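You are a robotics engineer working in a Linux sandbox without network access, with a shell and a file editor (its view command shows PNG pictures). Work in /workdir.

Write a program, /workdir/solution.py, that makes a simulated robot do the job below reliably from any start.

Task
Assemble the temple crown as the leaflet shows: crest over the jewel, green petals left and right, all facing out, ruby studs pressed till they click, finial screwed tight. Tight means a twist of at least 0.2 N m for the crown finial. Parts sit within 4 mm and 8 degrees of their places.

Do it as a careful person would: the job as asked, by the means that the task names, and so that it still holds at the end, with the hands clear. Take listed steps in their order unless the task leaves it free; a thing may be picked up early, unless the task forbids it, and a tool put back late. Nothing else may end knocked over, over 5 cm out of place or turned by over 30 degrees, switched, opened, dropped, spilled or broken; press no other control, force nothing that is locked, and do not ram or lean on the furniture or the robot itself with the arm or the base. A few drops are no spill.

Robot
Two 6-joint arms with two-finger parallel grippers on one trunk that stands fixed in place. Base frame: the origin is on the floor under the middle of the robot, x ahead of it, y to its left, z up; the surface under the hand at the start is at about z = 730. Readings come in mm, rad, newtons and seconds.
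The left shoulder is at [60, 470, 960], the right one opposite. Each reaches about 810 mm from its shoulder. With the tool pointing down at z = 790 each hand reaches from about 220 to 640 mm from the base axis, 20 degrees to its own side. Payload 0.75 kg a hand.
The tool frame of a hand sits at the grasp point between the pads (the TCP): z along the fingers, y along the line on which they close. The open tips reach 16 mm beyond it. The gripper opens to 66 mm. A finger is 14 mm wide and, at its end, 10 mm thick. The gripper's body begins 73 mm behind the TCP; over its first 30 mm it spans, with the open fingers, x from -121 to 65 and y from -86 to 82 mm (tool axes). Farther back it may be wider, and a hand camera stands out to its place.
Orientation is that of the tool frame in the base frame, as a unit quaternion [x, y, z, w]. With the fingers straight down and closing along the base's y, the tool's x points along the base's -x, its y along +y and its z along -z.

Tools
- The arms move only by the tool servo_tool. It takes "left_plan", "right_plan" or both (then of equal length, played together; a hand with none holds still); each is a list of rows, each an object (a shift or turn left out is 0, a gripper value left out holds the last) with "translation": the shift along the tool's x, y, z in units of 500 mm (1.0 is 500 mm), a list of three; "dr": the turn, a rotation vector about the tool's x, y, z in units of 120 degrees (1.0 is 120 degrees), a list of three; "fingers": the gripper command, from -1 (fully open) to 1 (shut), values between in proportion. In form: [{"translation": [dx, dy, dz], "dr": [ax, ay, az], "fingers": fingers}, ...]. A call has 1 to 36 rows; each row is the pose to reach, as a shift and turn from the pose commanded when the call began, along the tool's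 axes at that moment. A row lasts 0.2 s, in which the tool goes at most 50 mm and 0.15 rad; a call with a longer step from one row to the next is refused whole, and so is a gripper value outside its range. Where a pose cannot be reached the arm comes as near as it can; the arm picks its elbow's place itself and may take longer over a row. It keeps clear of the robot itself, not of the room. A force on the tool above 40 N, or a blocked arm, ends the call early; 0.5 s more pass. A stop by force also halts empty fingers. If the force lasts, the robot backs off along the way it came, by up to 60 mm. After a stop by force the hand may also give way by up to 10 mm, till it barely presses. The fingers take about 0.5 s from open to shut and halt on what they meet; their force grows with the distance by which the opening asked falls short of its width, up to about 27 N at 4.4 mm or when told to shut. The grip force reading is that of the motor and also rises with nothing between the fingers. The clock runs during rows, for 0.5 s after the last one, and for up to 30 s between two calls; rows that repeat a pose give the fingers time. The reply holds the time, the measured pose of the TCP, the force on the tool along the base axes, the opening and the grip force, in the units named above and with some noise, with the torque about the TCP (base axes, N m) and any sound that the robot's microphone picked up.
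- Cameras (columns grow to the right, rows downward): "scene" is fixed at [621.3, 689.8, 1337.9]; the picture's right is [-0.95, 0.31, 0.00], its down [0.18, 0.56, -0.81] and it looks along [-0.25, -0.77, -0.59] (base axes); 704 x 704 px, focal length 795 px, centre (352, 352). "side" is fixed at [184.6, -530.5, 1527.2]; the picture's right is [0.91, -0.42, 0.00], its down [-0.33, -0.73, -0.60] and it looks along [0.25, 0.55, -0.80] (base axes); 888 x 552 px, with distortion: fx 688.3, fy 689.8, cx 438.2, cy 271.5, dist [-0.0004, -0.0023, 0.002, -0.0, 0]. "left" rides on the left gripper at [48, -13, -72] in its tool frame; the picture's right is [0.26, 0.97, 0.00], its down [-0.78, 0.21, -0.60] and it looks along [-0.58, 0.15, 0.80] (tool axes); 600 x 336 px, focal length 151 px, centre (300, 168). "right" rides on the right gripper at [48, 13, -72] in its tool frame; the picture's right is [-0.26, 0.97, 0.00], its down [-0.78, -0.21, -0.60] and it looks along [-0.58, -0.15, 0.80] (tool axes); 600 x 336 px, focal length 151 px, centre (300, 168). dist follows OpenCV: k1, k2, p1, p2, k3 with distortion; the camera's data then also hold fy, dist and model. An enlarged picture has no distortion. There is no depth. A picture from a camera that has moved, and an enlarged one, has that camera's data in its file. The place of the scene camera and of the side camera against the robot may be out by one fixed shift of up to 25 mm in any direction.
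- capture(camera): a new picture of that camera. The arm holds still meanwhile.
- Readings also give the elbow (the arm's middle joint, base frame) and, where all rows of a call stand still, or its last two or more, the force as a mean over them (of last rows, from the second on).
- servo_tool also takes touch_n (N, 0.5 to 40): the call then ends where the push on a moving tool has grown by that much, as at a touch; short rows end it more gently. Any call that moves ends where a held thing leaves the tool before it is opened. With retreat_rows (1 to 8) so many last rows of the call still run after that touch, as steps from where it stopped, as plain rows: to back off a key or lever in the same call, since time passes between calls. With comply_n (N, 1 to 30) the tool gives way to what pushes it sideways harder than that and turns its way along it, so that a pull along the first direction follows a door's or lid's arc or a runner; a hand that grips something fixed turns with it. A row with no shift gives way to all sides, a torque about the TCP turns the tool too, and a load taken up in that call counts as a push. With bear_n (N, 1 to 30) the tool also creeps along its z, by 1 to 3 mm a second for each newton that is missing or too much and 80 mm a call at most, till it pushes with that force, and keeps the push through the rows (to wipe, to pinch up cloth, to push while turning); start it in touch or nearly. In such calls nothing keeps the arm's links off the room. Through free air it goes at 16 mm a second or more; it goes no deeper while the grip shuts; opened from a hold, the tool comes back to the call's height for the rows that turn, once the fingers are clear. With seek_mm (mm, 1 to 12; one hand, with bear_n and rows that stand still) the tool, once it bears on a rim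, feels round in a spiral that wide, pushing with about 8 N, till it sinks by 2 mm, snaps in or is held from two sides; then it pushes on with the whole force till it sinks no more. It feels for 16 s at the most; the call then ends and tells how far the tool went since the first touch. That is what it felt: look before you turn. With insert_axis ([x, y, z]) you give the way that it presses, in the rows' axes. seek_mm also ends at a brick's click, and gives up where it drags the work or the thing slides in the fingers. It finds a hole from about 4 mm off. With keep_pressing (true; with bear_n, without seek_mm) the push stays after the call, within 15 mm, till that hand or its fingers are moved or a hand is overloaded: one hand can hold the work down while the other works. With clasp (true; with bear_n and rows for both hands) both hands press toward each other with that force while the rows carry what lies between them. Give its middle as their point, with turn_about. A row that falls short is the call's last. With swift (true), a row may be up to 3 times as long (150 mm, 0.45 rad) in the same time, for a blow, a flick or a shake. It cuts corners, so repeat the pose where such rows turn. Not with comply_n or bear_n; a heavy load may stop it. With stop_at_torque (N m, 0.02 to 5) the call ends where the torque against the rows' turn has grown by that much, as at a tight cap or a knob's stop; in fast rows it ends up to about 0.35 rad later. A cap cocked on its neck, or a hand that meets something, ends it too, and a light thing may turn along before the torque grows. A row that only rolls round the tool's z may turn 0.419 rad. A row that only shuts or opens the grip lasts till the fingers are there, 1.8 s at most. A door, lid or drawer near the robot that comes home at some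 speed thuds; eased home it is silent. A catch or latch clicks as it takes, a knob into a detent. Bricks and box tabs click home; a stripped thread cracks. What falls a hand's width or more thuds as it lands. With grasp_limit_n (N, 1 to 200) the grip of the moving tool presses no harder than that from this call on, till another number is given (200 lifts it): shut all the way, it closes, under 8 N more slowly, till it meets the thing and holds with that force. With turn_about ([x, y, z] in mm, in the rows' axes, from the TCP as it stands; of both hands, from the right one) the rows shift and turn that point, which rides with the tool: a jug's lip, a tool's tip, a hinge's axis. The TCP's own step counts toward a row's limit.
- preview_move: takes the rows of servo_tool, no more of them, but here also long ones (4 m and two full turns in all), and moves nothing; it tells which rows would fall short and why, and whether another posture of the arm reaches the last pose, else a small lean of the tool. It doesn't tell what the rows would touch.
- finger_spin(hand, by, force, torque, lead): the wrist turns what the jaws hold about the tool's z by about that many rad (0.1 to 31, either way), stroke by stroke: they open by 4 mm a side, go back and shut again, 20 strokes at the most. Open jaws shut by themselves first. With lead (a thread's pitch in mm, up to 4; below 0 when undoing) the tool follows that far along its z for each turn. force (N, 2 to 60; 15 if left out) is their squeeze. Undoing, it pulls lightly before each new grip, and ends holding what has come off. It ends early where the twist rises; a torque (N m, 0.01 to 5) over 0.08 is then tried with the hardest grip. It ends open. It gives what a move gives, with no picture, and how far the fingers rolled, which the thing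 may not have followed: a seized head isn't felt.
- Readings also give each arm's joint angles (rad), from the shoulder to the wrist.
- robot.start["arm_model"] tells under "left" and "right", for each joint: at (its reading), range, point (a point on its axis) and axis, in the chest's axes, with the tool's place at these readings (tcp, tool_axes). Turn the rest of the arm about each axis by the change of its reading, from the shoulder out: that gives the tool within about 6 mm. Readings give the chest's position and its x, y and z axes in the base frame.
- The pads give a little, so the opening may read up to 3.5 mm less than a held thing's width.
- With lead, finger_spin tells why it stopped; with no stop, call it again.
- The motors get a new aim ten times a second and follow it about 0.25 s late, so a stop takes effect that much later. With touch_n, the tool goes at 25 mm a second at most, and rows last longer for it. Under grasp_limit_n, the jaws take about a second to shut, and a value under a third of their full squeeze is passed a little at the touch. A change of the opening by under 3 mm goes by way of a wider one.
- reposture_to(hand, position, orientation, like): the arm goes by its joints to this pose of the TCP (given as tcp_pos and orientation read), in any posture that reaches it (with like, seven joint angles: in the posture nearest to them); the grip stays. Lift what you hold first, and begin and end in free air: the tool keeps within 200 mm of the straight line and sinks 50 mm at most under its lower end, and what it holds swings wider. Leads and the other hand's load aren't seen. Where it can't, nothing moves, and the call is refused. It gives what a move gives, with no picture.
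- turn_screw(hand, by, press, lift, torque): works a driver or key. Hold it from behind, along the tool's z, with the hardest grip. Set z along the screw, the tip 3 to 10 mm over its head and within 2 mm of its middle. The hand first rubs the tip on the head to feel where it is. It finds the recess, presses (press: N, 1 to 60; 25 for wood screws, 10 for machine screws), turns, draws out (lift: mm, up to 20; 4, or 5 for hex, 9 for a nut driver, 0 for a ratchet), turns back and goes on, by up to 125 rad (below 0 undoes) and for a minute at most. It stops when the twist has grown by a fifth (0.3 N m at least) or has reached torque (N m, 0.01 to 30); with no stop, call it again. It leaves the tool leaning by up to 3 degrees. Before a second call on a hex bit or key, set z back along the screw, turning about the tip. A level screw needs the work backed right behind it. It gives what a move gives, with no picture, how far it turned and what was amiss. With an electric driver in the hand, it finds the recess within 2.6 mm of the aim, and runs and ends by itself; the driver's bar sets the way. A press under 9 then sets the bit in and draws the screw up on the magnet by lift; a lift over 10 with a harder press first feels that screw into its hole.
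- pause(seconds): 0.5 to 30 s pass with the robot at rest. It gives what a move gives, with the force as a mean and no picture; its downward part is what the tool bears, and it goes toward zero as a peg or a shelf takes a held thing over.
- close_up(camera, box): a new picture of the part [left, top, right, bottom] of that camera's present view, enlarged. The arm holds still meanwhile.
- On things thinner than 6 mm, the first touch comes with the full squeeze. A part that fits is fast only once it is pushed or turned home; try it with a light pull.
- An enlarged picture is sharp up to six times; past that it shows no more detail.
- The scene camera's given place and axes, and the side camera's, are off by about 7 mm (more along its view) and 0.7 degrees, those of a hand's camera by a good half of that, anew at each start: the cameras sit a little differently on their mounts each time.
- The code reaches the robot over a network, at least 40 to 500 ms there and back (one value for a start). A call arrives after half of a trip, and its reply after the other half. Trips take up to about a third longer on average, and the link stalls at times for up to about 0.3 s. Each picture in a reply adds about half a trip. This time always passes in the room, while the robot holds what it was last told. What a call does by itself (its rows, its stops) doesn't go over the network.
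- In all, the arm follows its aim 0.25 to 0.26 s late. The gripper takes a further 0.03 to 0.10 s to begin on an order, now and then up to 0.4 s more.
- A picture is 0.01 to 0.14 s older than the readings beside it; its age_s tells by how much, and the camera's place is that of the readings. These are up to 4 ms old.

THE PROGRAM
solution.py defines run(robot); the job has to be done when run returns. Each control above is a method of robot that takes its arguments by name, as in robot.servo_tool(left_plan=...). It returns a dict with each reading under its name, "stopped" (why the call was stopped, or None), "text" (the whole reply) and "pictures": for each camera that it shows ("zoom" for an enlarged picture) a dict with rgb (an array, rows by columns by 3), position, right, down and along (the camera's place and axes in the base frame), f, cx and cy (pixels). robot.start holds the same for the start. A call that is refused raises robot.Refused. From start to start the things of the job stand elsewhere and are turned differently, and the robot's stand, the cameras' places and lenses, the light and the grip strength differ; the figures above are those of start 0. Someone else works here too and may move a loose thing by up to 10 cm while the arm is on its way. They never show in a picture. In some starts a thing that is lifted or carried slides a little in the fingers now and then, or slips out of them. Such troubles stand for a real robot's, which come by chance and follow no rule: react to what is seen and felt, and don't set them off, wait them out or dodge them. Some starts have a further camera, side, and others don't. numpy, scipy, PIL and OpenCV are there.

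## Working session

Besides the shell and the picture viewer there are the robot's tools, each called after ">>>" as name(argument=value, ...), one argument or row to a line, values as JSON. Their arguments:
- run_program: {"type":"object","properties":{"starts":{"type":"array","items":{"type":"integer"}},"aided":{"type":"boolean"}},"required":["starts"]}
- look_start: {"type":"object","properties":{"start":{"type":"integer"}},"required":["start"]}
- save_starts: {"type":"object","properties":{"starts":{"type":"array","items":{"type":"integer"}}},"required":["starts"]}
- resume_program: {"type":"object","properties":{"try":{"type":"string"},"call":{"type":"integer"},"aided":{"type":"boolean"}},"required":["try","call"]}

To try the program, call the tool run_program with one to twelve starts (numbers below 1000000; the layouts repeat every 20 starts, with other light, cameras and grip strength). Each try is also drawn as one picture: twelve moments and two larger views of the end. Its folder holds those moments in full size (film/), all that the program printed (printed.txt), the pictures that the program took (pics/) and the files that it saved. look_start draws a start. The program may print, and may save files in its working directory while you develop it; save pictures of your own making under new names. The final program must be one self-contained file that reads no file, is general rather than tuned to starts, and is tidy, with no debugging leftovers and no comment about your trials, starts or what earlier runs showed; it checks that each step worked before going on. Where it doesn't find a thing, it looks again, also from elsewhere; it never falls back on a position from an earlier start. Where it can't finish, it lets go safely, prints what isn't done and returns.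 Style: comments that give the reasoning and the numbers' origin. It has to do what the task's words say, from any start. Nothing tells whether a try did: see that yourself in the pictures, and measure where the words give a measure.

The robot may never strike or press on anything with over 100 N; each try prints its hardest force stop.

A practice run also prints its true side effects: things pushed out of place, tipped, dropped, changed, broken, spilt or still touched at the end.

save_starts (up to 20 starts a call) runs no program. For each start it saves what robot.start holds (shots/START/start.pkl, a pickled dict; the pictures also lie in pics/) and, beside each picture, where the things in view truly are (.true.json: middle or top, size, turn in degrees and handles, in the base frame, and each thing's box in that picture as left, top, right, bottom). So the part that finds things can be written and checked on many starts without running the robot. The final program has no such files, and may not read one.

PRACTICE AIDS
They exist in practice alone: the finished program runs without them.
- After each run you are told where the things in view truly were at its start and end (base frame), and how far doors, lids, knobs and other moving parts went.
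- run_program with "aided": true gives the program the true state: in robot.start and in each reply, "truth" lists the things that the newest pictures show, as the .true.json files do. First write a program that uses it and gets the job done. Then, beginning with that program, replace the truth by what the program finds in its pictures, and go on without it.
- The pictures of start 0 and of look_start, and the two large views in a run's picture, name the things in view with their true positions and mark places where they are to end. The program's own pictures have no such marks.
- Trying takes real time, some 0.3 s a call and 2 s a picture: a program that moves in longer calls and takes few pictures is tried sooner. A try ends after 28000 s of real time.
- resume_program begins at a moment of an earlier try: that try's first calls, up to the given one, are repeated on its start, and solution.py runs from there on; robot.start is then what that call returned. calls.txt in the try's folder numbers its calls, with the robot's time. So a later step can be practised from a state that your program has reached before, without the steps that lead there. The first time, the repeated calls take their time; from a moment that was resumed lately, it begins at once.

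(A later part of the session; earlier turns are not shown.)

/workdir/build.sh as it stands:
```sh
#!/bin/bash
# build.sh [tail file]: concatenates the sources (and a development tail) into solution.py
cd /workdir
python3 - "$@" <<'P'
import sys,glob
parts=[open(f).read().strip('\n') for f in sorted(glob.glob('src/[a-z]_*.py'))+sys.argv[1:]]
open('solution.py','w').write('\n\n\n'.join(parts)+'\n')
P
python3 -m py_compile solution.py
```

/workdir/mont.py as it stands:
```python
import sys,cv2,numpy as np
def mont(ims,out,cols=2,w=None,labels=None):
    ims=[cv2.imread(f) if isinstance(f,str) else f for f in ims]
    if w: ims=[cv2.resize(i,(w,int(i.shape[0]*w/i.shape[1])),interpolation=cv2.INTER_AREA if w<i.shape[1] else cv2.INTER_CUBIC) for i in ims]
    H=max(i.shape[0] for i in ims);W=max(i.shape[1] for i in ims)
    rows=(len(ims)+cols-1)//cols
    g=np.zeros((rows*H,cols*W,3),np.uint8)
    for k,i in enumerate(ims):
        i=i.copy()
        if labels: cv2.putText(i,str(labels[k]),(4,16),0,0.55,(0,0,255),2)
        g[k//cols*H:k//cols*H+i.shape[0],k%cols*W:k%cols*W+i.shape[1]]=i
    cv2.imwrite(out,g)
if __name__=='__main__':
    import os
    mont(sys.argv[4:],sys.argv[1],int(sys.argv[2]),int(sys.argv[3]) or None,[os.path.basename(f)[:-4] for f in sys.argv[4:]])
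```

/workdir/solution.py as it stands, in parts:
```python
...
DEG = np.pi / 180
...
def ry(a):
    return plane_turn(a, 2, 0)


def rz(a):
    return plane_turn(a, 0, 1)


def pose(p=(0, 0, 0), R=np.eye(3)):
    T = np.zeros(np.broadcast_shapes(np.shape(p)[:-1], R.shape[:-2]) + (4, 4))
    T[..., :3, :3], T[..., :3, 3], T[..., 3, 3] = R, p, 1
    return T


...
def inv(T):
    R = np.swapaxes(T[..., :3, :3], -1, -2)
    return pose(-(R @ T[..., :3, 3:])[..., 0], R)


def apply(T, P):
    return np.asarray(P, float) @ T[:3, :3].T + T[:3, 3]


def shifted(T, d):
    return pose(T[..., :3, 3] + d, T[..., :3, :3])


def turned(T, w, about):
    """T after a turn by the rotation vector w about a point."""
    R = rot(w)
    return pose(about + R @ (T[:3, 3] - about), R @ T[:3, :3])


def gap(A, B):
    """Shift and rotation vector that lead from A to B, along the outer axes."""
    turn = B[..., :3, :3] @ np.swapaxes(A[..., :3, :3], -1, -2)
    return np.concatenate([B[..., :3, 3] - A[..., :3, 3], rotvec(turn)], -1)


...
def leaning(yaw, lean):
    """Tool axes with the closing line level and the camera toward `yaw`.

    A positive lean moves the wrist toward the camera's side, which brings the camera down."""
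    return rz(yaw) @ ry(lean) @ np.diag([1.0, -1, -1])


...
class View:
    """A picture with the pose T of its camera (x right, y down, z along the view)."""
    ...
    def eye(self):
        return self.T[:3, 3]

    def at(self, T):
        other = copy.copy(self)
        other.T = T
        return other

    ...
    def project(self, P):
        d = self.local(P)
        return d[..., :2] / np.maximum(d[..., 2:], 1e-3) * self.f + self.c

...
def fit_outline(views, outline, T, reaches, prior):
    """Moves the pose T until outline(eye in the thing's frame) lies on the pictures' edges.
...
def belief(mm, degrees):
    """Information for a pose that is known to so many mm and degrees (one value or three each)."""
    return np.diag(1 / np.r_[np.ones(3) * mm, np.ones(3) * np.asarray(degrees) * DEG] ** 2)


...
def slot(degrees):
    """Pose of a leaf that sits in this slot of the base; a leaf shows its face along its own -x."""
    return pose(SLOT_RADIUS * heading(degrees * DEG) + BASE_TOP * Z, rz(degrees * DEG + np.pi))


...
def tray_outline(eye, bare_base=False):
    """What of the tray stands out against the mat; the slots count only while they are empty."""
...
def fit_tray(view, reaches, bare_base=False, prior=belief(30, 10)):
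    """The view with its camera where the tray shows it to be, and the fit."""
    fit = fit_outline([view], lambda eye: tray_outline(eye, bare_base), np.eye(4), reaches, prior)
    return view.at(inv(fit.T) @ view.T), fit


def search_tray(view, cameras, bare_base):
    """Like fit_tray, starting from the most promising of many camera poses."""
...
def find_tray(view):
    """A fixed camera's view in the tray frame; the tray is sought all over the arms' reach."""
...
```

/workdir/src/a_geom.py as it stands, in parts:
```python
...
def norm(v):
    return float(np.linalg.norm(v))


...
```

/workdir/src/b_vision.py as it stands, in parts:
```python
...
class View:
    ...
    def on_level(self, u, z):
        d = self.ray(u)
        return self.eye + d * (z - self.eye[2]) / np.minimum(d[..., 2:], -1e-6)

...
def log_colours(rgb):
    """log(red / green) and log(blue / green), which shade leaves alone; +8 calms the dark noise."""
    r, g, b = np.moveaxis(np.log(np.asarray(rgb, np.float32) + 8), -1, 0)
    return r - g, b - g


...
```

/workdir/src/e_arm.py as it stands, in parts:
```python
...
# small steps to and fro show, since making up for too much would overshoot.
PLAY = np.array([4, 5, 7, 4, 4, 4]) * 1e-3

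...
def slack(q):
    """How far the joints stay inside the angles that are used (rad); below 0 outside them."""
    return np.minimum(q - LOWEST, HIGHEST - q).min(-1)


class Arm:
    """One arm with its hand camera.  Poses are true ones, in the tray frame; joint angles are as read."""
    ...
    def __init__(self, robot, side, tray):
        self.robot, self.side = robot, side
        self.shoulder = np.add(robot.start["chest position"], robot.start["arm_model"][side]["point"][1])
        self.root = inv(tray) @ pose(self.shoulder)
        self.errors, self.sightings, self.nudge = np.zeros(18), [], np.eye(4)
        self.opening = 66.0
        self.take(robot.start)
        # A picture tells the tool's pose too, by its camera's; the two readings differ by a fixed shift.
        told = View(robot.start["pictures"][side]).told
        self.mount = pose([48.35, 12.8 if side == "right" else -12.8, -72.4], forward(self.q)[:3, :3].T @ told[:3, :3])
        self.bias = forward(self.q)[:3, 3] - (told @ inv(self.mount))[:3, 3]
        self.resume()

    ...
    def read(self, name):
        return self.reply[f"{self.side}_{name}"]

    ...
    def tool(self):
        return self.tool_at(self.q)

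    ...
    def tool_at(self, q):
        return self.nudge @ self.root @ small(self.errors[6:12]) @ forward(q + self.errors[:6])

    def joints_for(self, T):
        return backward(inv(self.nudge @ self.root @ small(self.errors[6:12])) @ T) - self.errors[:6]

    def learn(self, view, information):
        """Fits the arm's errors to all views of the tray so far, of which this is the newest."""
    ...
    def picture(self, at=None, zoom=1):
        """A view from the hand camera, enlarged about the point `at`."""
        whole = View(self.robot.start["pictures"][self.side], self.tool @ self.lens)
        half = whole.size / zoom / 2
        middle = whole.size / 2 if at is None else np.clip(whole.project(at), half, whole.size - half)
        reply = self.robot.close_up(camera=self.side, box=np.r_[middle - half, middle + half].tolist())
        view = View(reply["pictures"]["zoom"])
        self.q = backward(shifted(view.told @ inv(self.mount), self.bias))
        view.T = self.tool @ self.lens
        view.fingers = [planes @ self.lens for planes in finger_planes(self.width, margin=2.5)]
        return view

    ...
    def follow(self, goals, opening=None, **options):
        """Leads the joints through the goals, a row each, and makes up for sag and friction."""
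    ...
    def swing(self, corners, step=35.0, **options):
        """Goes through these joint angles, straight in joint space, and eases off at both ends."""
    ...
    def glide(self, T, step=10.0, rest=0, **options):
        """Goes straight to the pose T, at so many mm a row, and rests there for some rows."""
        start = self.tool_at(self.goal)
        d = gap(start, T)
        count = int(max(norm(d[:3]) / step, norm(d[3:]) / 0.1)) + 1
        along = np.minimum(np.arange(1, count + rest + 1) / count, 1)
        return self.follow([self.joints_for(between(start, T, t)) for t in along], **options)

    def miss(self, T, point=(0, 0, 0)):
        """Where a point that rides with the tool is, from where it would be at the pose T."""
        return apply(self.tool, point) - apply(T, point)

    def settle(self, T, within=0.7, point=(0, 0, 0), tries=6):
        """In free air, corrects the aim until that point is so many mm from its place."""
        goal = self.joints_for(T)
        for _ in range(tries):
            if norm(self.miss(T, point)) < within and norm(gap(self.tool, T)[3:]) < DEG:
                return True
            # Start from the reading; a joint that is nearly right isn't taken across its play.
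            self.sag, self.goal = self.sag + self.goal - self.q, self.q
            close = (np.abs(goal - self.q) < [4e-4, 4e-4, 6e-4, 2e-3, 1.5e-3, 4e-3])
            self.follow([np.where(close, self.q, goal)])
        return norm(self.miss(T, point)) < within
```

```bash
cd /workdir
python3 - <<'E'
s=open('src/e_arm.py').read()
s=s.replace("PLAY = np.array([4, 5, 7, 4, 4, 4]) * 1e-3","PLAY = np.array([3, 9, 5, 0, 0, 0]) * 1e-3")
s=s.replace('''        told = View(robot.start["pictures"][side]).told
''','''        self.whole = View(robot.start["pictures"][side])
        told = self.whole.told
''')
s=s.replace('''whole = View(self.robot.start["pictures"][self.side], self.tool @ self.lens)''','''whole = self.whole.at(self.tool @ self.lens)''')
s=s.replace('''            # Start from the reading; a joint that is nearly right isn't taken across its play.
            self.sag, self.goal = self.sag + self.goal - self.q, self.q
            close = (np.abs(goal - self.q) < [4e-4, 4e-4, 6e-4, 2e-3, 1.5e-3, 4e-3])
            self.follow([np.where(close, self.q, goal)])
''','''            # The wrist's joints stray by some 5 mrad at each move, so only a part of their error is
            # made up for.  A joint that is nearly right isn't taken across its play.
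            error = goal - self.q
            gain = np.where(np.abs(error) > [1e-3, 1e-3, 1.5e-3, 0.012, 0.012, 0.012], 1, [0, 0, 0, 0.3, 0.3, 0.3])
            self.sag += self.goal - goal + gain * error
            self.goal = goal
            self.edge = np.where(gain == 1, np.sign(error), self.edge)
            self.follow([goal])
''')
open('src/e_arm.py','w').write(s)
E
cat > dev/lib.py <<'E'
import time, pickle, os, sys, types
np.set_printoptions(precision=2, suppress=True, linewidth=200)
LOG=open('log.txt','w')
class Proxy:
    def __init__(s,robot,n=0): s._r=robot; s.n=n; s.start=robot.start; s.Refused=robot.Refused; s.last=robot.start; s.clock=0
    def __getattr__(s,k):
        f=getattr(s._r,k)
        def g(**a):
            r=f(**a); s.n+=1; s.last=r
            if 'clock' in r: s.clock=r['clock']
            extra=[l for l in r['text'].split('\n') if not l.startswith(('clock','left_','right_','chest'))] if k not in('close_up','capture') else []
            if r.get('stopped') or extra: P('   !!',k,r.get('stopped'),extra)
            return r
        return g
ROBOT=None
def P(*a): print(f'[{ROBOT.n} {ROBOT.clock:.0f}]' if ROBOT else '',*a,file=LOG,flush=True)
class _P(pickle.Pickler):
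    def persistent_id(s,o):
        if isinstance(o,Proxy): return ('robot',)
        if isinstance(o,(type,types.FunctionType)) and globals().get(o.__name__) is o: return ('global',o.__name__)
class _U(pickle.Unpickler):
    def persistent_load(s,i): return ROBOT if i[0]=='robot' else globals()[i[1]]
def dump(o,f):
    with open(f,'wb') as h: _P(h).dump(o)
def load(f):
    with open(f,'rb') as h: return _U(h).load()
def checkpoint(o,name=''):
    dump(o,f'ck_{ROBOT.n}.pkl'); P('checkpoint',ROBOT.n,name)
def begin(robot):
    global ROBOT
    ROBOT=Proxy(robot); return ROBOT
def resumed(run,n):
    ROBOT.n=n; return load(f'/workdir/runs/{run}/ck_{n}.pkl')
def save(v,name): cv2.imwrite(name+'.png',v.rgb[...,::-1]); dump(v,name+'.pkl')
def truth(name,near=None):
    r=[t for t in ROBOT.last.get('truth',[]) if name in t['name']]
    return [(t['name'],t['centre'],t['yaw'],t['tilt']) for t in r]
def quick_calibrate(A,O,n_views=4):
    sg=-1 if A.side=='right' else 1
    rng=np.random.default_rng(0)
    O.swing([np.array([sg*0.3,-0.3,1.8,0,1.5,0])])
    for n in range(n_views):
        while True:
            tg=np.array([60,-130,20.]) if (sg<0 and n%2) else np.array([30,0,30.])
            d=tg-A.root[:3,3];az=np.arctan2(d[1],d[0])
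            R=rz(az+rng.uniform(-50,50)*DEG)@ry(-rng.uniform(0,40)*DEG)@rz(rng.uniform(-130,130)*DEG*min(n,1))@np.diag([-1.,1,-1])
            cam=pose(R=R)@A.lens
            T=pose(tg-cam[:3,2]*rng.uniform(250,330)-cam[:3,3],R)
            q=A.joints_for(T)
            if slack(q)>0.1 and A.tool_at(np.linspace(A.q,q,20))[:,2,3].min()>min(215,A.tool[2,3]-3):break
        A.swing([q])
        v=A.picture()
        k=np.arange(-12,12.1,2)*DEG if n<1 else np.arange(-6,6.1,2)*DEG if n<3 else np.zeros(1)
        cams=np.array([turned(v.T,np.array(w),A.tool[:3,3]) for w in itertools.product(k,k,k)])
        v2,f=search_tray(v,cams,True)
        z=A.picture(tg,2.5); z=z.at(v2.T@inv(v.T)@z.T)
        f=fit_outline([v2,z],lambda e:tray_outline(e,True),np.eye(4),[4,3,2,2],belief(30,10))
        A.learn(z.at(inv(f.T)@z.T),f.information)
def relook(A,at=None,zoom=1.5,bare=True):
    v=A.picture(at,zoom); v2,f=fit_tray(v,[5,3,2,2],bare,belief(5,2)); g=gap(A.tool,v2.T@inv(A.lens)); A.learn(v2,f.information); P('relook',f.hits,round(f.share,2),g[:3],g[3:]/DEG); return v2
def state(A,t,T=None):
    P(t,'tcp',A.tool[:3,3],'miss',A.miss(T) if T is not None else '','w',A.width,'grip',A.read('finger_force'),'F',A.read('wrist_force'),'M',A.read('moment'))
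def setup(robot):
    fixed,fit=find_tray(View(robot.start['pictures']['scene']))
    tray=fixed.told@inv(fixed.T)
    tray=pose([tray[0,3],tray[1,3],745])
    arms={s:Arm(robot,s,tray) for s in ('left','right')}
    quick_calibrate(arms['left'],arms['right'],5); quick_calibrate(arms['right'],arms['left'],5)
    return fixed,arms['left'],arms['right']
def fixed_zoom(fixed,at,zoom=6,cam='scene'):
    half=fixed.size/zoom/2; m=np.clip(fixed.project(at),half,fixed.size-half)
    return View(ROBOT.close_up(camera=cam,box=np.r_[m-half,m+half].tolist())['pictures']['zoom'],fixed.T)
def leaf_grasp(side,lean,h):
    R=leaning(side*np.pi/2,lean*DEG)
    return pose(h*Z-R[:,2]*13,R)
E
cat > dev/x2.py <<'E'
def run(robot):
    robot=begin(robot)
    fixed,L,A=setup(robot); checkpoint((fixed,L,A))
    src=pose([100,-160,20]); dst=slot(180)
    G=leaf_grasp(-1,30,40)
    T=src@G
    P('q',A.joints_for(T),A.joints_for(dst@G))
    A.swing([A.joints_for(shifted(T,110*Z))],opening=25)
    A.glide(shifted(T,50*Z),20); v=relook(A,src[:3,3]); save(v,'a_pre')
    save(A.picture(src[:3,3]+30*Z,4),'a_pre4')
    A.glide(T,10); state(A,'down',T); A.settle(T,1.0); state(A,'settled',T)
    save(A.picture(src[:3,3]+20*Z,3),'b_open')
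    A.follow([A.goal]*2,opening=0); state(A,'shut',T)
    held=inv(A.tool)@src
    save(A.picture(src[:3,3]+20*Z,3),'c_shut'); save(fixed_zoom(fixed,src[:3,3]+30*Z),'c_scene'); P(truth('crest'))
    A.glide(shifted(T,25*Z),5); state(A,'lift',shifted(T,25*Z))
    A.glide(shifted(T,60*Z),15)
    save(A.picture(apply(A.tool@held,[0,0,10]),3),'d_held')
    D=dst@inv(held)
    A.swing([A.joints_for(shifted(D,[-30,-50,70])),A.joints_for(shifted(D,50*Z))])
    A.glide(shifted(D,22*Z),8); save(relook(A,dst[:3,3]),'e_over'); checkpoint((fixed,L,A,held))
    tip=apply(held,[0,0,-15])
    A.settle(shifted(D,19*Z),1.0,tip); state(A,'over',shifted(D,19*Z))
    save(A.picture(dst[:3,3]+15*Z,4),'f_over'); save(fixed_zoom(fixed,dst[:3,3]+20*Z),'f_scene'); P(truth('crest'))
    for z in (14,10,6,2,-2,-6,-10):
        A.glide(shifted(D,z*Z),2); P('z',z,'tip',apply(inv(dst)@A.tool,tip),'rot',gap(A.tool@held,dst)[3:]/DEG,'F',A.read('wrist_force'))
    save(A.picture(dst[:3,3]+15*Z,4),'g_in'); save(fixed_zoom(fixed,dst[:3,3]+20*Z),'g_scene'); P(truth('crest'))
    checkpoint((fixed,L,A,held))
    if apply(inv(dst)@A.tool,tip)[2]<-10:
        A.glide(shifted(D,-1*Z),3); A.follow([A.goal]*2,opening=16); A.glide(shifted(D,50*Z),10)
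        save(relook(A,dst[:3,3]),'h_after'); save(fixed_zoom(fixed,dst[:3,3]+20*Z),'h_scene'); P(truth('crest'))
E
./build.sh dev/lib.py dev/x2.py
```

```text
(no output)
```

>>> run_program(
  starts=[0,3],
  aided=true,
)

```text
start 0: the program ran to its end; ended at 87 s after 74 calls; force stops 0; side effects: none; picture: runs/009_start0/film.png
truly, at the start (base frame, mm): red petal middle [342.0, -176.0, 780.0], turned -90.0 degrees; green petal middle [342.0, -246.0, 780.0], turned -90.0 degrees; red petal middle [342.0, -316.0, 780.0], turned -90.0 degrees; red petal middle [412.0, -176.0, 780.0], turned -90.0 degrees; red petal middle [412.0, -246.0, 780.0], turned -90.0 degrees; green petal middle [412.0, -316.0, 780.0], turned -90.0 degrees; gold crest middle [492.0, -186.0, 791.0], turned -90.0 degrees; halo middle [567.0, -301.0, 828.0], turned -90.0 degrees; wide tier middle [447.0, 105.0, 773.0], turned -7.0 degrees; round tier middle [314.0, 336.0, 761.0], turned 153.0 degrees; beaded ring middle [535.0, 222.0, 751.0], turned 102.0 degrees; small tier middle [493.0, 327.0, 758.0], turned 6.0 degrees; ruby stud middle [522.0, 24.0, 760.0], turned -90.0 degrees; ruby stud middle [522.0, -26.0, 760.0], turned -90.0 degrees; ruby stud middle [522.0, -76.0, 760.0], turned -90.0 degrees; ruby stud middle [572.0, 24.0, 760.0], turned -90.0 degrees
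truly, at the end (base frame, mm): red petal middle [342.0, -176.0, 780.0], turned -90.0 degrees; green petal middle [342.0, -246.0, 780.0], turned -90.0 degrees; red petal middle [342.0, -316.0, 780.0], turned -90.0 degrees; red petal middle [412.0, -176.0, 780.0], turned -90.0 degrees; red petal middle [412.0, -246.0, 780.0], turned -90.0 degrees; green petal middle [412.0, -316.0, 780.0], turned -90.0 degrees; gold crest middle [342.0, -26.0, 807.0], turned -90.0 degrees; halo middle [569.0, -305.0, 828.0], turned -90.0 degrees; wide tier middle [447.0, 105.0, 773.0], turned -7.0 degrees; round tier middle [314.0, 336.0, 761.0], turned 153.0 degrees; beaded ring middle [535.0, 222.0, 751.0], turned 102.0 degrees; small tier middle [493.0, 327.0, 758.0], turned 6.0 degrees; ruby stud middle [522.0, 24.0, 760.0], turned -90.0 degrees; ruby stud middle [522.0, -26.0, 760.0], turned -90.0 degrees; ruby stud middle [522.0, -76.0, 760.0], turned -90.0 degrees; ruby stud middle [572.0, 24.0, 760.0], turned -90.0 degrees

start 3: the program ran to its end; ended at 77 s after 72 calls; force stops 0; side effects: none; picture: runs/009_start3/film.png
truly, at the start (base frame, mm): red petal middle [292.0, -126.0, 780.0], turned -90.0 degrees; green petal middle [292.0, -196.0, 780.0], turned -90.0 degrees; red petal middle [292.0, -266.0, 780.0], turned -90.0 degrees; red petal middle [362.0, -126.0, 780.0], turned -90.0 degrees; red petal middle [362.0, -196.0, 780.0], turned -90.0 degrees; green petal middle [362.0, -266.0, 780.0], turned -90.0 degrees; gold crest middle [442.0, -136.0, 791.0], turned -90.0 degrees; halo middle [517.0, -251.0, 828.0], turned -90.0 degrees; wide tier middle [314.0, 192.0, 773.0], turned -61.0 degrees; round tier middle [467.0, 379.0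, 761.0], turned -24.0 degrees; beaded ring middle [549.0, 115.0, 751.0], turned -91.0 degrees; small tier middle [562.0, -84.0, 758.0], turned -60.0 degrees; ruby stud middle [472.0, 74.0, 760.0], turned -90.0 degrees; ruby stud middle [472.0, 24.0, 760.0], turned -90.0 degrees; ruby stud middle [472.0, -26.0, 760.0], turned -90.0 degrees; ruby stud middle [522.0, 74.0, 760.0], turned -90.0 degrees
truly, at the end (base frame, mm): red petal middle [292.0, -126.0, 780.0], turned -90.0 degrees; green petal middle [292.0, -196.0, 780.0], turned -90.0 degrees; red petal middle [292.0, -266.0, 780.0], turned -90.0 degrees; red petal middle [362.0, -126.0, 780.0], turned -90.0 degrees; red petal middle [362.0, -196.0, 780.0], turned -90.0 degrees; green petal middle [362.0, -266.0, 780.0], turned -90.0 degrees; gold crest middle [291.0, 21.0, 807.0], turned -89.0 degrees; halo middle [519.0, -255.0, 828.0], turned -90.0 degrees; wide tier middle [314.0, 192.0, 773.0], turned -61.0 degrees; round tier middle [467.0, 379.0, 761.0], turned -24.0 degrees; beaded ring middle [549.0, 115.0, 751.0], turned -91.0 degrees; small tier middle [562.0, -84.0, 758.0], turned -60.0 degrees; ruby stud middle [472.0, 74.0, 760.0], turned -90.0 degrees; ruby stud middle [472.0, 24.0, 760.0], turned -90.0 degrees; ruby stud middle [472.0, -26.0, 760.0], turned -90.0 degrees; ruby stud middle [522.0, 74.0, 760.0], turned -90.0 degrees
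```

```bash
cd /workdir; cat runs/009_start0/log.txt runs/009_start3/log.txt; cd runs/009_start0; python3 ../../mont.py ../../v/a.png 3 600 [a-h]_*.png
```

```text
[1 5]    !! servo_tool None ["right joints allow a turn about the tool's z of: [2.967, -2.967]"]
[2 7]    !! servo_tool None ["left joints allow a turn about the tool's z of: [3.84, -2.094]"]
[5 12]    !! servo_tool None ["left joints allow a turn about the tool's z of: [1.396, -4.538]"]
[8 16]    !! servo_tool None ["left joints allow a turn about the tool's z of: [3.316, -2.618]"]
[11 19]    !! servo_tool None ["left joints allow a turn about the tool's z of: [4.189, -1.745]"]
[14 26]    !! servo_tool None ["left joints allow a turn about the tool's z of: [0.698, -5.236]"]
[17 32]    !! servo_tool None ["left joints allow a turn about the tool's z of: [2.967, -2.967]"]
[18 35]    !! servo_tool None ["right joints allow a turn about the tool's z of: [3.665, -2.269]"]
[21 41]    !! servo_tool None ["right joints allow a turn about the tool's z of: [1.571, -4.538]"]
[24 44]    !! servo_tool None ["right joints allow a turn about the tool's z of: [0.349, -5.585]"]
[27 46]    !! servo_tool None ["right joints allow a turn about the tool's z of: [0.349, -5.76]"]
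[30 48]    !! servo_tool None ["right joints allow a turn about the tool's z of: [0.524, -5.585]"]
[32 48] checkpoint 32 
[32 48] q [ 0.39  0.66  1.51  0.62  0.92 -1.65] [ 0.87  0.55  1.67  0.58  0.66 -1.21]
[33 54]    !! servo_tool None ["right joints allow a turn about the tool's z of: [4.363, -1.571]"]
[34 55]    !! servo_tool None ["right joints allow a turn about the tool's z of: [4.538, -1.396]"]
[35 55] relook 213 0.85 [0.63 0.09 0.02] [-0.12 -0.02 -0.09]
[37 57]    !! servo_tool None ["right joints allow a turn about the tool's z of: [4.712, -1.396]"]
[37 57] down tcp [  98.53 -164.43   71.45] miss [-1.47  2.07  0.19] w 25.2 grip 0.1 F [0.1, 0.6, 4.2] M [-0.23, -0.17, -0.03]
[38 58]    !! servo_tool None ["right joints allow a turn about the tool's z of: [4.712, -1.396]"]
[39 59]    !! servo_tool None ["right joints allow a turn about the tool's z of: [4.712, -1.396]"]
[40 60]    !! servo_tool None ["right joints allow a turn about the tool's z of: [4.712, -1.396]"]
[41 61]    !! servo_tool None ["right joints allow a turn about the tool's z of: [4.712, -1.396]"]
[42 61]    !! servo_tool None ["right joints allow a turn about the tool's z of: [4.712, -1.396]"]
[43 62]    !! servo_tool None ["right joints allow a turn about the tool's z of: [4.712, -1.396]"]
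[43 62] settled tcp [ 100.61 -167.11   71.77] miss [ 0.61 -0.61  0.51] w 25.2 grip 0.1 F [0.2, 1.5, -2.3] M [-0.03, -0.14, 0.01]
[45 63]    !! servo_tool None ["right joints allow a turn about the tool's z of: [4.712, -1.396]"]
[45 63] shut tcp [ 101.12 -167.35   72.37] miss [ 1.12 -0.85  1.11] w 2.9 grip 27.2 F [-0.7, 1.0, 0.1] M [-0.1, -0.01, -0.05]
[47 63] [('gold crest', [493.0, -186.0, 792.0], -90.0, 0)]
[48 66]    !! servo_tool None ["right joints allow a turn about the tool's z of: [4.538, -1.396]"]
[48 66] lift tcp [ 105.06 -171.76   98.93] miss [ 5.06 -5.26  2.67] w 2.9 grip 26.5 F [0.1, -0.5, -3.3] M [0.01, -0.1, 0.03]
[49 67]    !! servo_tool None ["right joints allow a turn about the tool's z of: [4.538, -1.396]"]
[51 69]    !! servo_tool None ["right joints allow a turn about the tool's z of: [4.014, -1.92]"]
[52 70]    !! servo_tool None ["right joints allow a turn about the tool's z of: [4.189, -1.92]"]
[53 70] relook 248 0.82 [-0.1  0.2  0.1] [-0.01 -0.09  0.06]
[53 70] checkpoint 53 
[54 72]    !! servo_tool None ["right joints allow a turn about the tool's z of: [4.189, -1.745]"]
[55 72]    !! servo_tool None ["right joints allow a turn about the tool's z of: [4.189, -1.745]"]
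[56 73]    !! servo_tool None ["right joints allow a turn about the tool's z of: [4.189, -1.745]"]
[57 74]    !! servo_tool None ["right joints allow a turn about the tool's z of: [4.189, -1.745]"]
[58 75]    !! servo_tool None ["right joints allow a turn about the tool's z of: [4.189, -1.745]"]
[58 75] over tcp [-51.38  -7.26 106.78] miss [-0.5   0.09 -0.58] w 2.9 grip 27.0 F [0.3, -0.1, -3.8] M [0.05, -0.05, 0.0]
[60 75] [('gold crest', [341.0, -26.0, 826.0], -90.0, 0)]
[61 76]    !! servo_tool None ["right joints allow a turn about the tool's z of: [4.189, -1.745]"]
[61 76] z 14 tip [0.3  0.81 1.12] rot [-0.07 -0.16  0.27] F [-0.8, 0.2, 1.8]
[62 77]    !! servo_tool None ["right joints allow a turn about the tool's z of: [4.189, -1.745]"]
[62 77] z 10 tip [ 0.61  1.05 -1.3 ] rot [-0.2  -0.15  0.29] F [0.3, 1.1, 2.0]
[63 78]    !! servo_tool None ["right joints allow a turn about the tool's z of: [4.189, -1.745]"]
[63 78] z 6 tip [-0.57  0.71 -3.65] rot [-0.33 -0.31  0.35] F [-1.2, -0.7, 6.1]
[64 79]    !! servo_tool None ["right joints allow a turn about the tool's z of: [4.189, -1.745]"]
[64 79] z 2 tip [ 0.19  1.33 -3.81] rot [-0.49 -0.13  0.32] F [-2.7, -4.3, 10.8]
[65 80]    !! servo_tool None ["right joints allow a turn about the tool's z of: [4.189, -1.745]"]
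[65 80] z -2 tip [  0.32   1.1  -12.05] rot [-0.29 -0.3   0.46] F [-0.3, 2.0, 1.1]
[66 81]    !! servo_tool None ["right joints allow a turn about the tool's z of: [4.189, -1.745]"]
[66 81] z -6 tip [  0.28   1.82 -15.17] rot [-0.4  -0.04  0.21] F [-0.4, -0.9, 6.3]
[67 82]    !! servo_tool None ["right joints allow a turn about the tool's z of: [4.189, -1.745]"]
[67 82] z -10 tip [  0.66   2.23 -15.25] rot [-0.69 -0.08  0.38] F [-1.9, -3.8, 11.0]
[69 82] [('gold crest', [342.0, -25.0, 807.0], -91.0, 0)]
[69 82] checkpoint 69 
[70 84]    !! servo_tool None ["right joints allow a turn about the tool's z of: [4.189, -1.745]"]
[71 85]    !! servo_tool None ["right joints allow a turn about the tool's z of: [4.189, -1.745]"]
[72 87]    !! servo_tool None ["right joints allow a turn about the tool's z of: [4.014, -1.92]"]
[73 87] relook 248 0.8 [-1.96 -0.39 -0.92] [-0.03 -0.37 -0.04]
[74 87] [('gold crest', [342.0, -26.0, 807.0], -90.0, 0)]
[1 5]    !! servo_tool None ["right joints allow a turn about the tool's z of: [2.967, -2.967]"]
[2 7]    !! servo_tool None ["left joints allow a turn about the tool's z of: [3.84, -2.094]"]
[5 10]    !! servo_tool None ["left joints allow a turn about the tool's z of: [4.363, -1.571]"]
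[8 16]    !! servo_tool None ["left joints allow a turn about the tool's z of: [1.571, -4.538]"]
[11 18]    !! servo_tool None ["left joints allow a turn about the tool's z of: [0.873, -5.236]"]
[14 20]    !! servo_tool None ["left joints allow a turn about the tool's z of: [1.396, -4.538]"]
[17 25]    !! servo_tool None ["left joints allow a turn about the tool's z of: [2.967, -2.967]"]
[18 29]    !! servo_tool None ["right joints allow a turn about the tool's z of: [3.665, -2.269]"]
[21 34]    !! servo_tool None ["right joints allow a turn about the tool's z of: [1.396, -4.538]"]
[24 37]    !! servo_tool None ["right joints allow a turn about the tool's z of: [0.349, -5.76]"]
[27 39]    !! servo_tool None ["right joints allow a turn about the tool's z of: [0.175, -5.76]"]
[30 41]    !! servo_tool None ["right joints allow a turn about the tool's z of: [0.873, -5.061]"]
[32 41] checkpoint 32 
[32 41] q [ 0.52  0.59  1.66  0.73  0.79 -1.52] [ 1.01  0.56  1.64  0.57  0.59 -0.94]
[33 47]    !! servo_tool None ["right joints allow a turn about the tool's z of: [4.363, -1.745]"]
[34 48]    !! servo_tool None ["right joints allow a turn about the tool's z of: [4.363, -1.571]"]
[35 48] relook 213 0.8 [-0.3   0.47 -0.11] [ 0.12  0.18 -0.08]
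[37 50]    !! servo_tool None ["right joints allow a turn about the tool's z of: [4.538, -1.396]"]
[37 50] down tcp [  98.12 -163.62   70.57] miss [-1.88  2.88 -0.69] w 25.5 grip 0.0 F [1.1, 0.9, 1.9] M [-0.12, -0.03, 0.06]
[38 51]    !! servo_tool None ["right joints allow a turn about the tool's z of: [4.538, -1.396]"]
[39 52]    !! servo_tool None ["right joints allow a turn about the tool's z of: [4.538, -1.396]"]
[40 52]    !! servo_tool None ["right joints allow a turn about the tool's z of: [4.538, -1.396]"]
[40 52] settled tcp [  99.3  -166.79   70.79] miss [-0.7  -0.29 -0.47] w 25.5 grip 0.1 F [0.3, 0.4, -2.7] M [-0.08, -0.07, -0.02]
[42 54]    !! servo_tool None ["right joints allow a turn about the tool's z of: [4.538, -1.396]"]
[42 54] shut tcp [ 100.52 -166.86   71.67] miss [ 0.52 -0.36  0.41] w 2.6 grip 30.1 F [2.4, 0.8, 0.0] M [-0.02, 0.09, 0.01]
[44 54] [('gold crest', [442.0, -136.0, 792.0], -90.0, 1)]
[45 56]    !! servo_tool None ["right joints allow a turn about the tool's z of: [4.538, -1.571]"]
[45 56] lift tcp [ 101.19 -168.47   96.22] miss [ 1.19 -1.97 -0.03] w 2.6 grip 29.7 F [-0.9, 0.3, -4.4] M [0.06, -0.06, -0.02]
[46 57]    !! servo_tool None ["right joints allow a turn about the tool's z of: [4.363, -1.571]"]
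[48 59]    !! servo_tool None ["right joints allow a turn about the tool's z of: [3.84, -2.094]"]
[49 60]    !! servo_tool None ["right joints allow a turn about the tool's z of: [3.84, -2.094]"]
[50 60] relook 249 0.82 [-0.12  0.1  -0.22] [-0.   -0.12  0.1 ]
[50 60] checkpoint 50 
[51 61]    !! servo_tool None ["right joints allow a turn about the tool's z of: [3.84, -2.094]"]
[52 62]    !! servo_tool None ["right joints allow a turn about the tool's z of: [3.84, -2.094]"]
[53 63]    !! servo_tool None ["right joints allow a turn about the tool's z of: [3.84, -2.094]"]
[54 64]    !! servo_tool None ["right joints allow a turn about the tool's z of: [3.84, -2.094]"]
[55 64]    !! servo_tool None ["right joints allow a turn about the tool's z of: [3.84, -2.094]"]
[56 65]    !! servo_tool None ["right joints allow a turn about the tool's z of: [3.84, -2.094]"]
[56 65] over tcp [-51.93  -7.22 106.27] miss [-0.45 -0.36 -0.39] w 2.6 grip 30.3 F [-0.2, -0.5, -3.0] M [0.01, -0.06, 0.0]
[58 65] [('gold crest', [290.0, 23.0, 827.0], -90.0, 0)]
[59 66]    !! servo_tool None ["right joints allow a turn about the tool's z of: [3.84, -2.094]"]
[59 66] z 14 tip [1.24 1.79 4.31] rot [-0.53  0.26  0.02] F [0.3, 1.0, 2.1]
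[60 68]    !! servo_tool None ["right joints allow a turn about the tool's z of: [4.014, -2.094]"]
[60 68] z 10 tip [ 1.69  0.99 -0.83] rot [-0.33  0.29 -0.07] F [0.4, -0.2, 1.3]
[61 69]    !! servo_tool None ["right joints allow a turn about the tool's z of: [4.014, -2.094]"]
[61 69] z 6 tip [ 1.32  1.61 -2.17] rot [-0.5   0.11 -0.03] F [-0.1, 1.1, 4.2]
[62 70]    !! servo_tool None ["right joints allow a turn about the tool's z of: [4.014, -2.094]"]
[62 70] z 2 tip [ 0.92  2.63 -2.82] rot [-0.82  0.3  -0.06] F [-1.2, -2.7, 9.7]
[63 71]    !! servo_tool None ["right joints allow a turn about the tool's z of: [4.014, -2.094]"]
[63 71] z -2 tip [ 1.52  3.93 -3.1 ] rot [-1.13  0.28  0.02] F [-1.6, -3.6, 12.2]
[64 72]    !! servo_tool None ["right joints allow a turn about the tool's z of: [4.014, -2.094]"]
[64 72] z -6 tip [ 1.51  5.61 -3.48] rot [-1.53  0.15  0.24] F [-4.3, -6.7, 17.2]
[65 73]    !! servo_tool None ["right joints allow a turn about the tool's z of: [4.014, -2.094]"]
[65 73] z -10 tip [  0.66   4.36 -15.6 ] rot [-0.88  0.17  0.14] F [-2.5, -2.0, 7.9]
[67 73] [('gold crest', [291.0, 26.0, 808.0], -90.0, 4)]
[67 73] checkpoint 67 
[68 74]    !! servo_tool None ["right joints allow a turn about the tool's z of: [4.014, -2.094]"]
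[69 75]    !! servo_tool None ["right joints allow a turn about the tool's z of: [4.014, -2.094]"]
[70 77]    !! servo_tool None ["right joints allow a turn about the tool's z of: [3.84, -2.094]"]
[71 77] relook 224 0.73 [-1.35  2.66 -0.33] [-0.13 -0.19 -0.59]
[72 77] [('gold crest', [291.0, 21.0, 807.0], -89.0, 0)]
```

View /workdir/v/a.png

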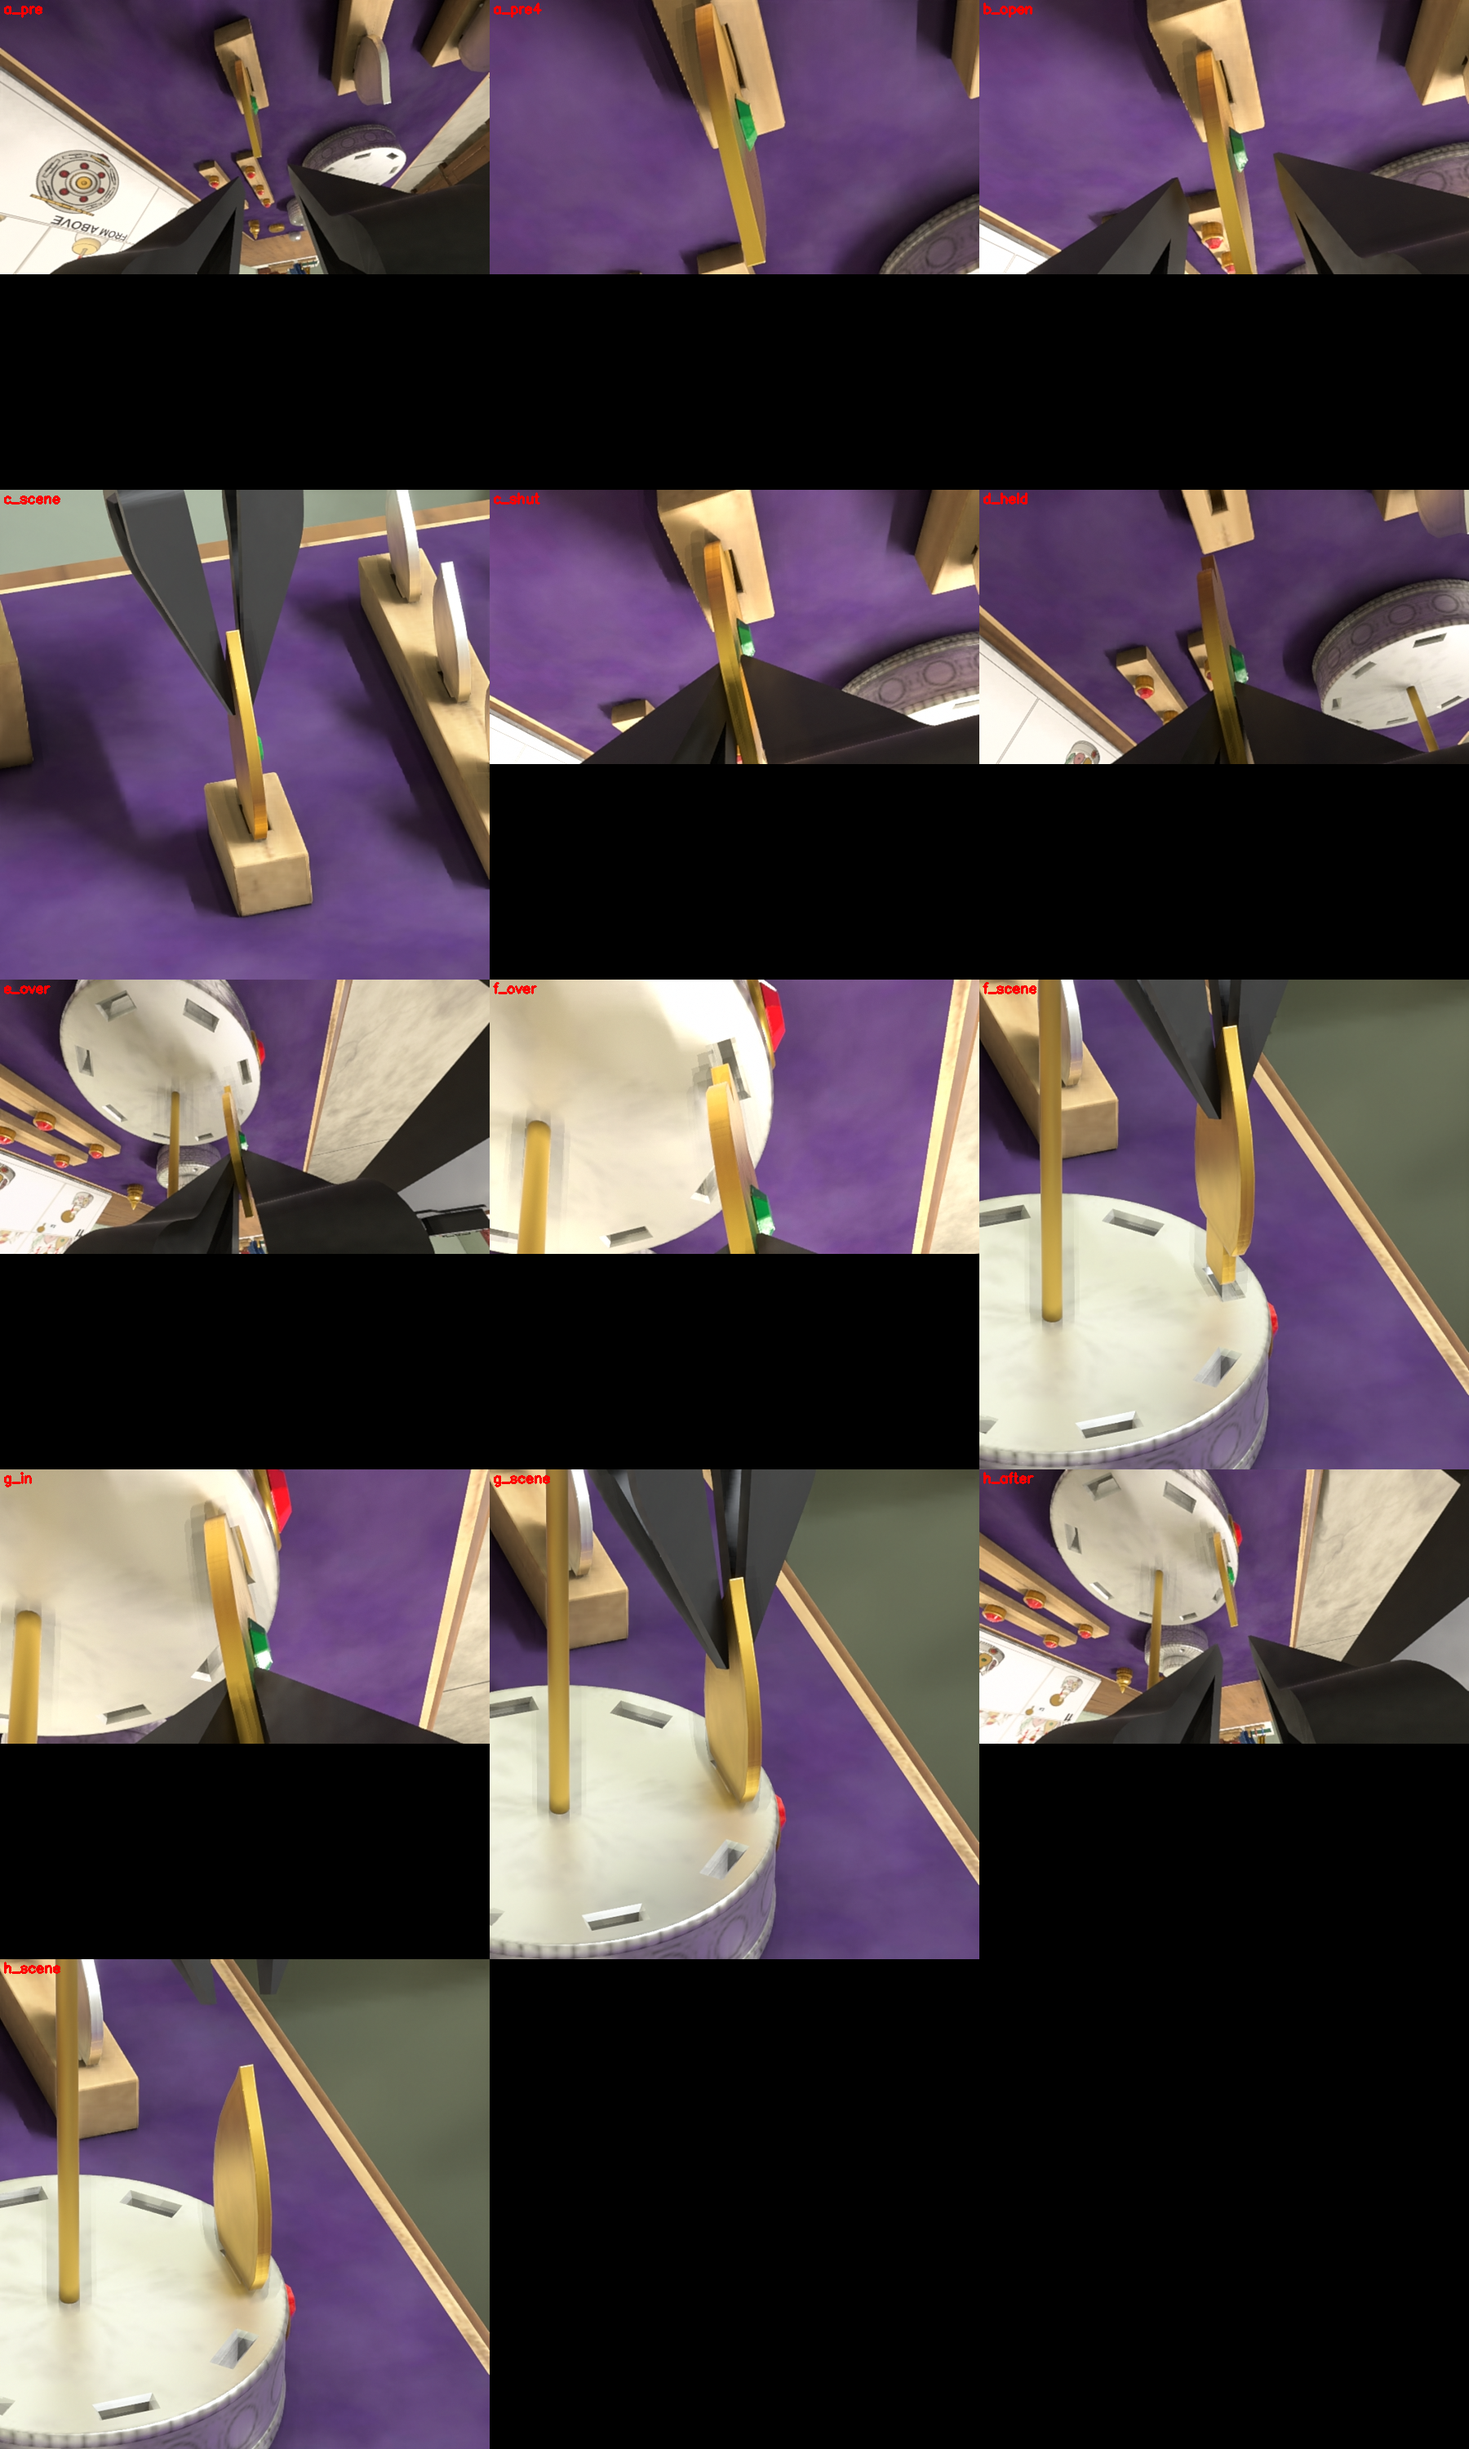

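```bash
cd /workdir
sed -i "s/if not l.startswith(('clock','left_','right_','chest'))/if not l.startswith(('clock','left_','right_','chest')) and 'joints allow' not in l/" dev/lib.py
cat > dev/x3.py <<'E'
def run(robot):
    robot=begin(robot)
    cr=[t for t in robot.start['truth'] if t['name']=='gold crest'][0]['centre']
    O=np.array([cr[0]-100,cr[1]+160,745.])
    tr={t['name']:t for t in robot.start['truth']}
    arms={s:Arm(robot,s,pose(O)) for s in ('left','right')}
    arms['left'].swing([np.array([-0.1,-0.5,1.7,0,1.2,0])]); arms['right'].swing([np.array([-0.1,-0.5,1.7,0,1.2,0])])
    for cam in ('scene','side'):
        if cam not in robot.start['pictures']: continue
        sz=np.array(robot.start['pictures'][cam]['rgb'].shape[1::-1])
        v=View(robot.close_up(camera=cam,box=[0,0,int(sz[0]),int(sz[1])])['pictures']['zoom'])
        fixed,fit=find_tray(v); save(fixed,cam+'_all'); P(cam,fit.share,fixed.eye)
        if cam=='side': continue
        for n in ('wide tier','round tier','small tier','beaded ring','halo'):
            if n in tr:
                P(tr[n]); save(fixed_zoom(fixed,np.array(tr[n]['centre'])-O,6 if n!='halo' else 4,cam),cam+'_'+n.split()[0])
        r,b=log_colours(fixed.rgb); m=((b<-0.6)&(r>0.15)&(r<0.6)).astype(np.uint8)
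        k,lab,st,ce=cv2.connectedComponentsWithStats(m)
        Pn=fixed.on_level(ce,15)
        ok=[i for i in range(1,k) if 120<Pn[i,0]<260 and 85<Pn[i,1]<260 and norm((Pn[i]+O-tr['beaded ring']['centre'])[:2])>30]
        if ok:
            i=max(ok,key=lambda i:st[i,4]); P('finial',Pn[i]); save(fixed_zoom(fixed,Pn[i],6,cam),cam+'_finial')
        save(fixed_zoom(fixed,[155,25,20],6,cam),cam+'_studs'); save(fixed_zoom(fixed,[0,0,150],6,cam),cam+'_spindle');save(fixed_zoom(fixed,[0,0,20],5,cam),cam+'_base')
E
./build.sh dev/lib.py dev/x3.py
```

```text
(no output)
```

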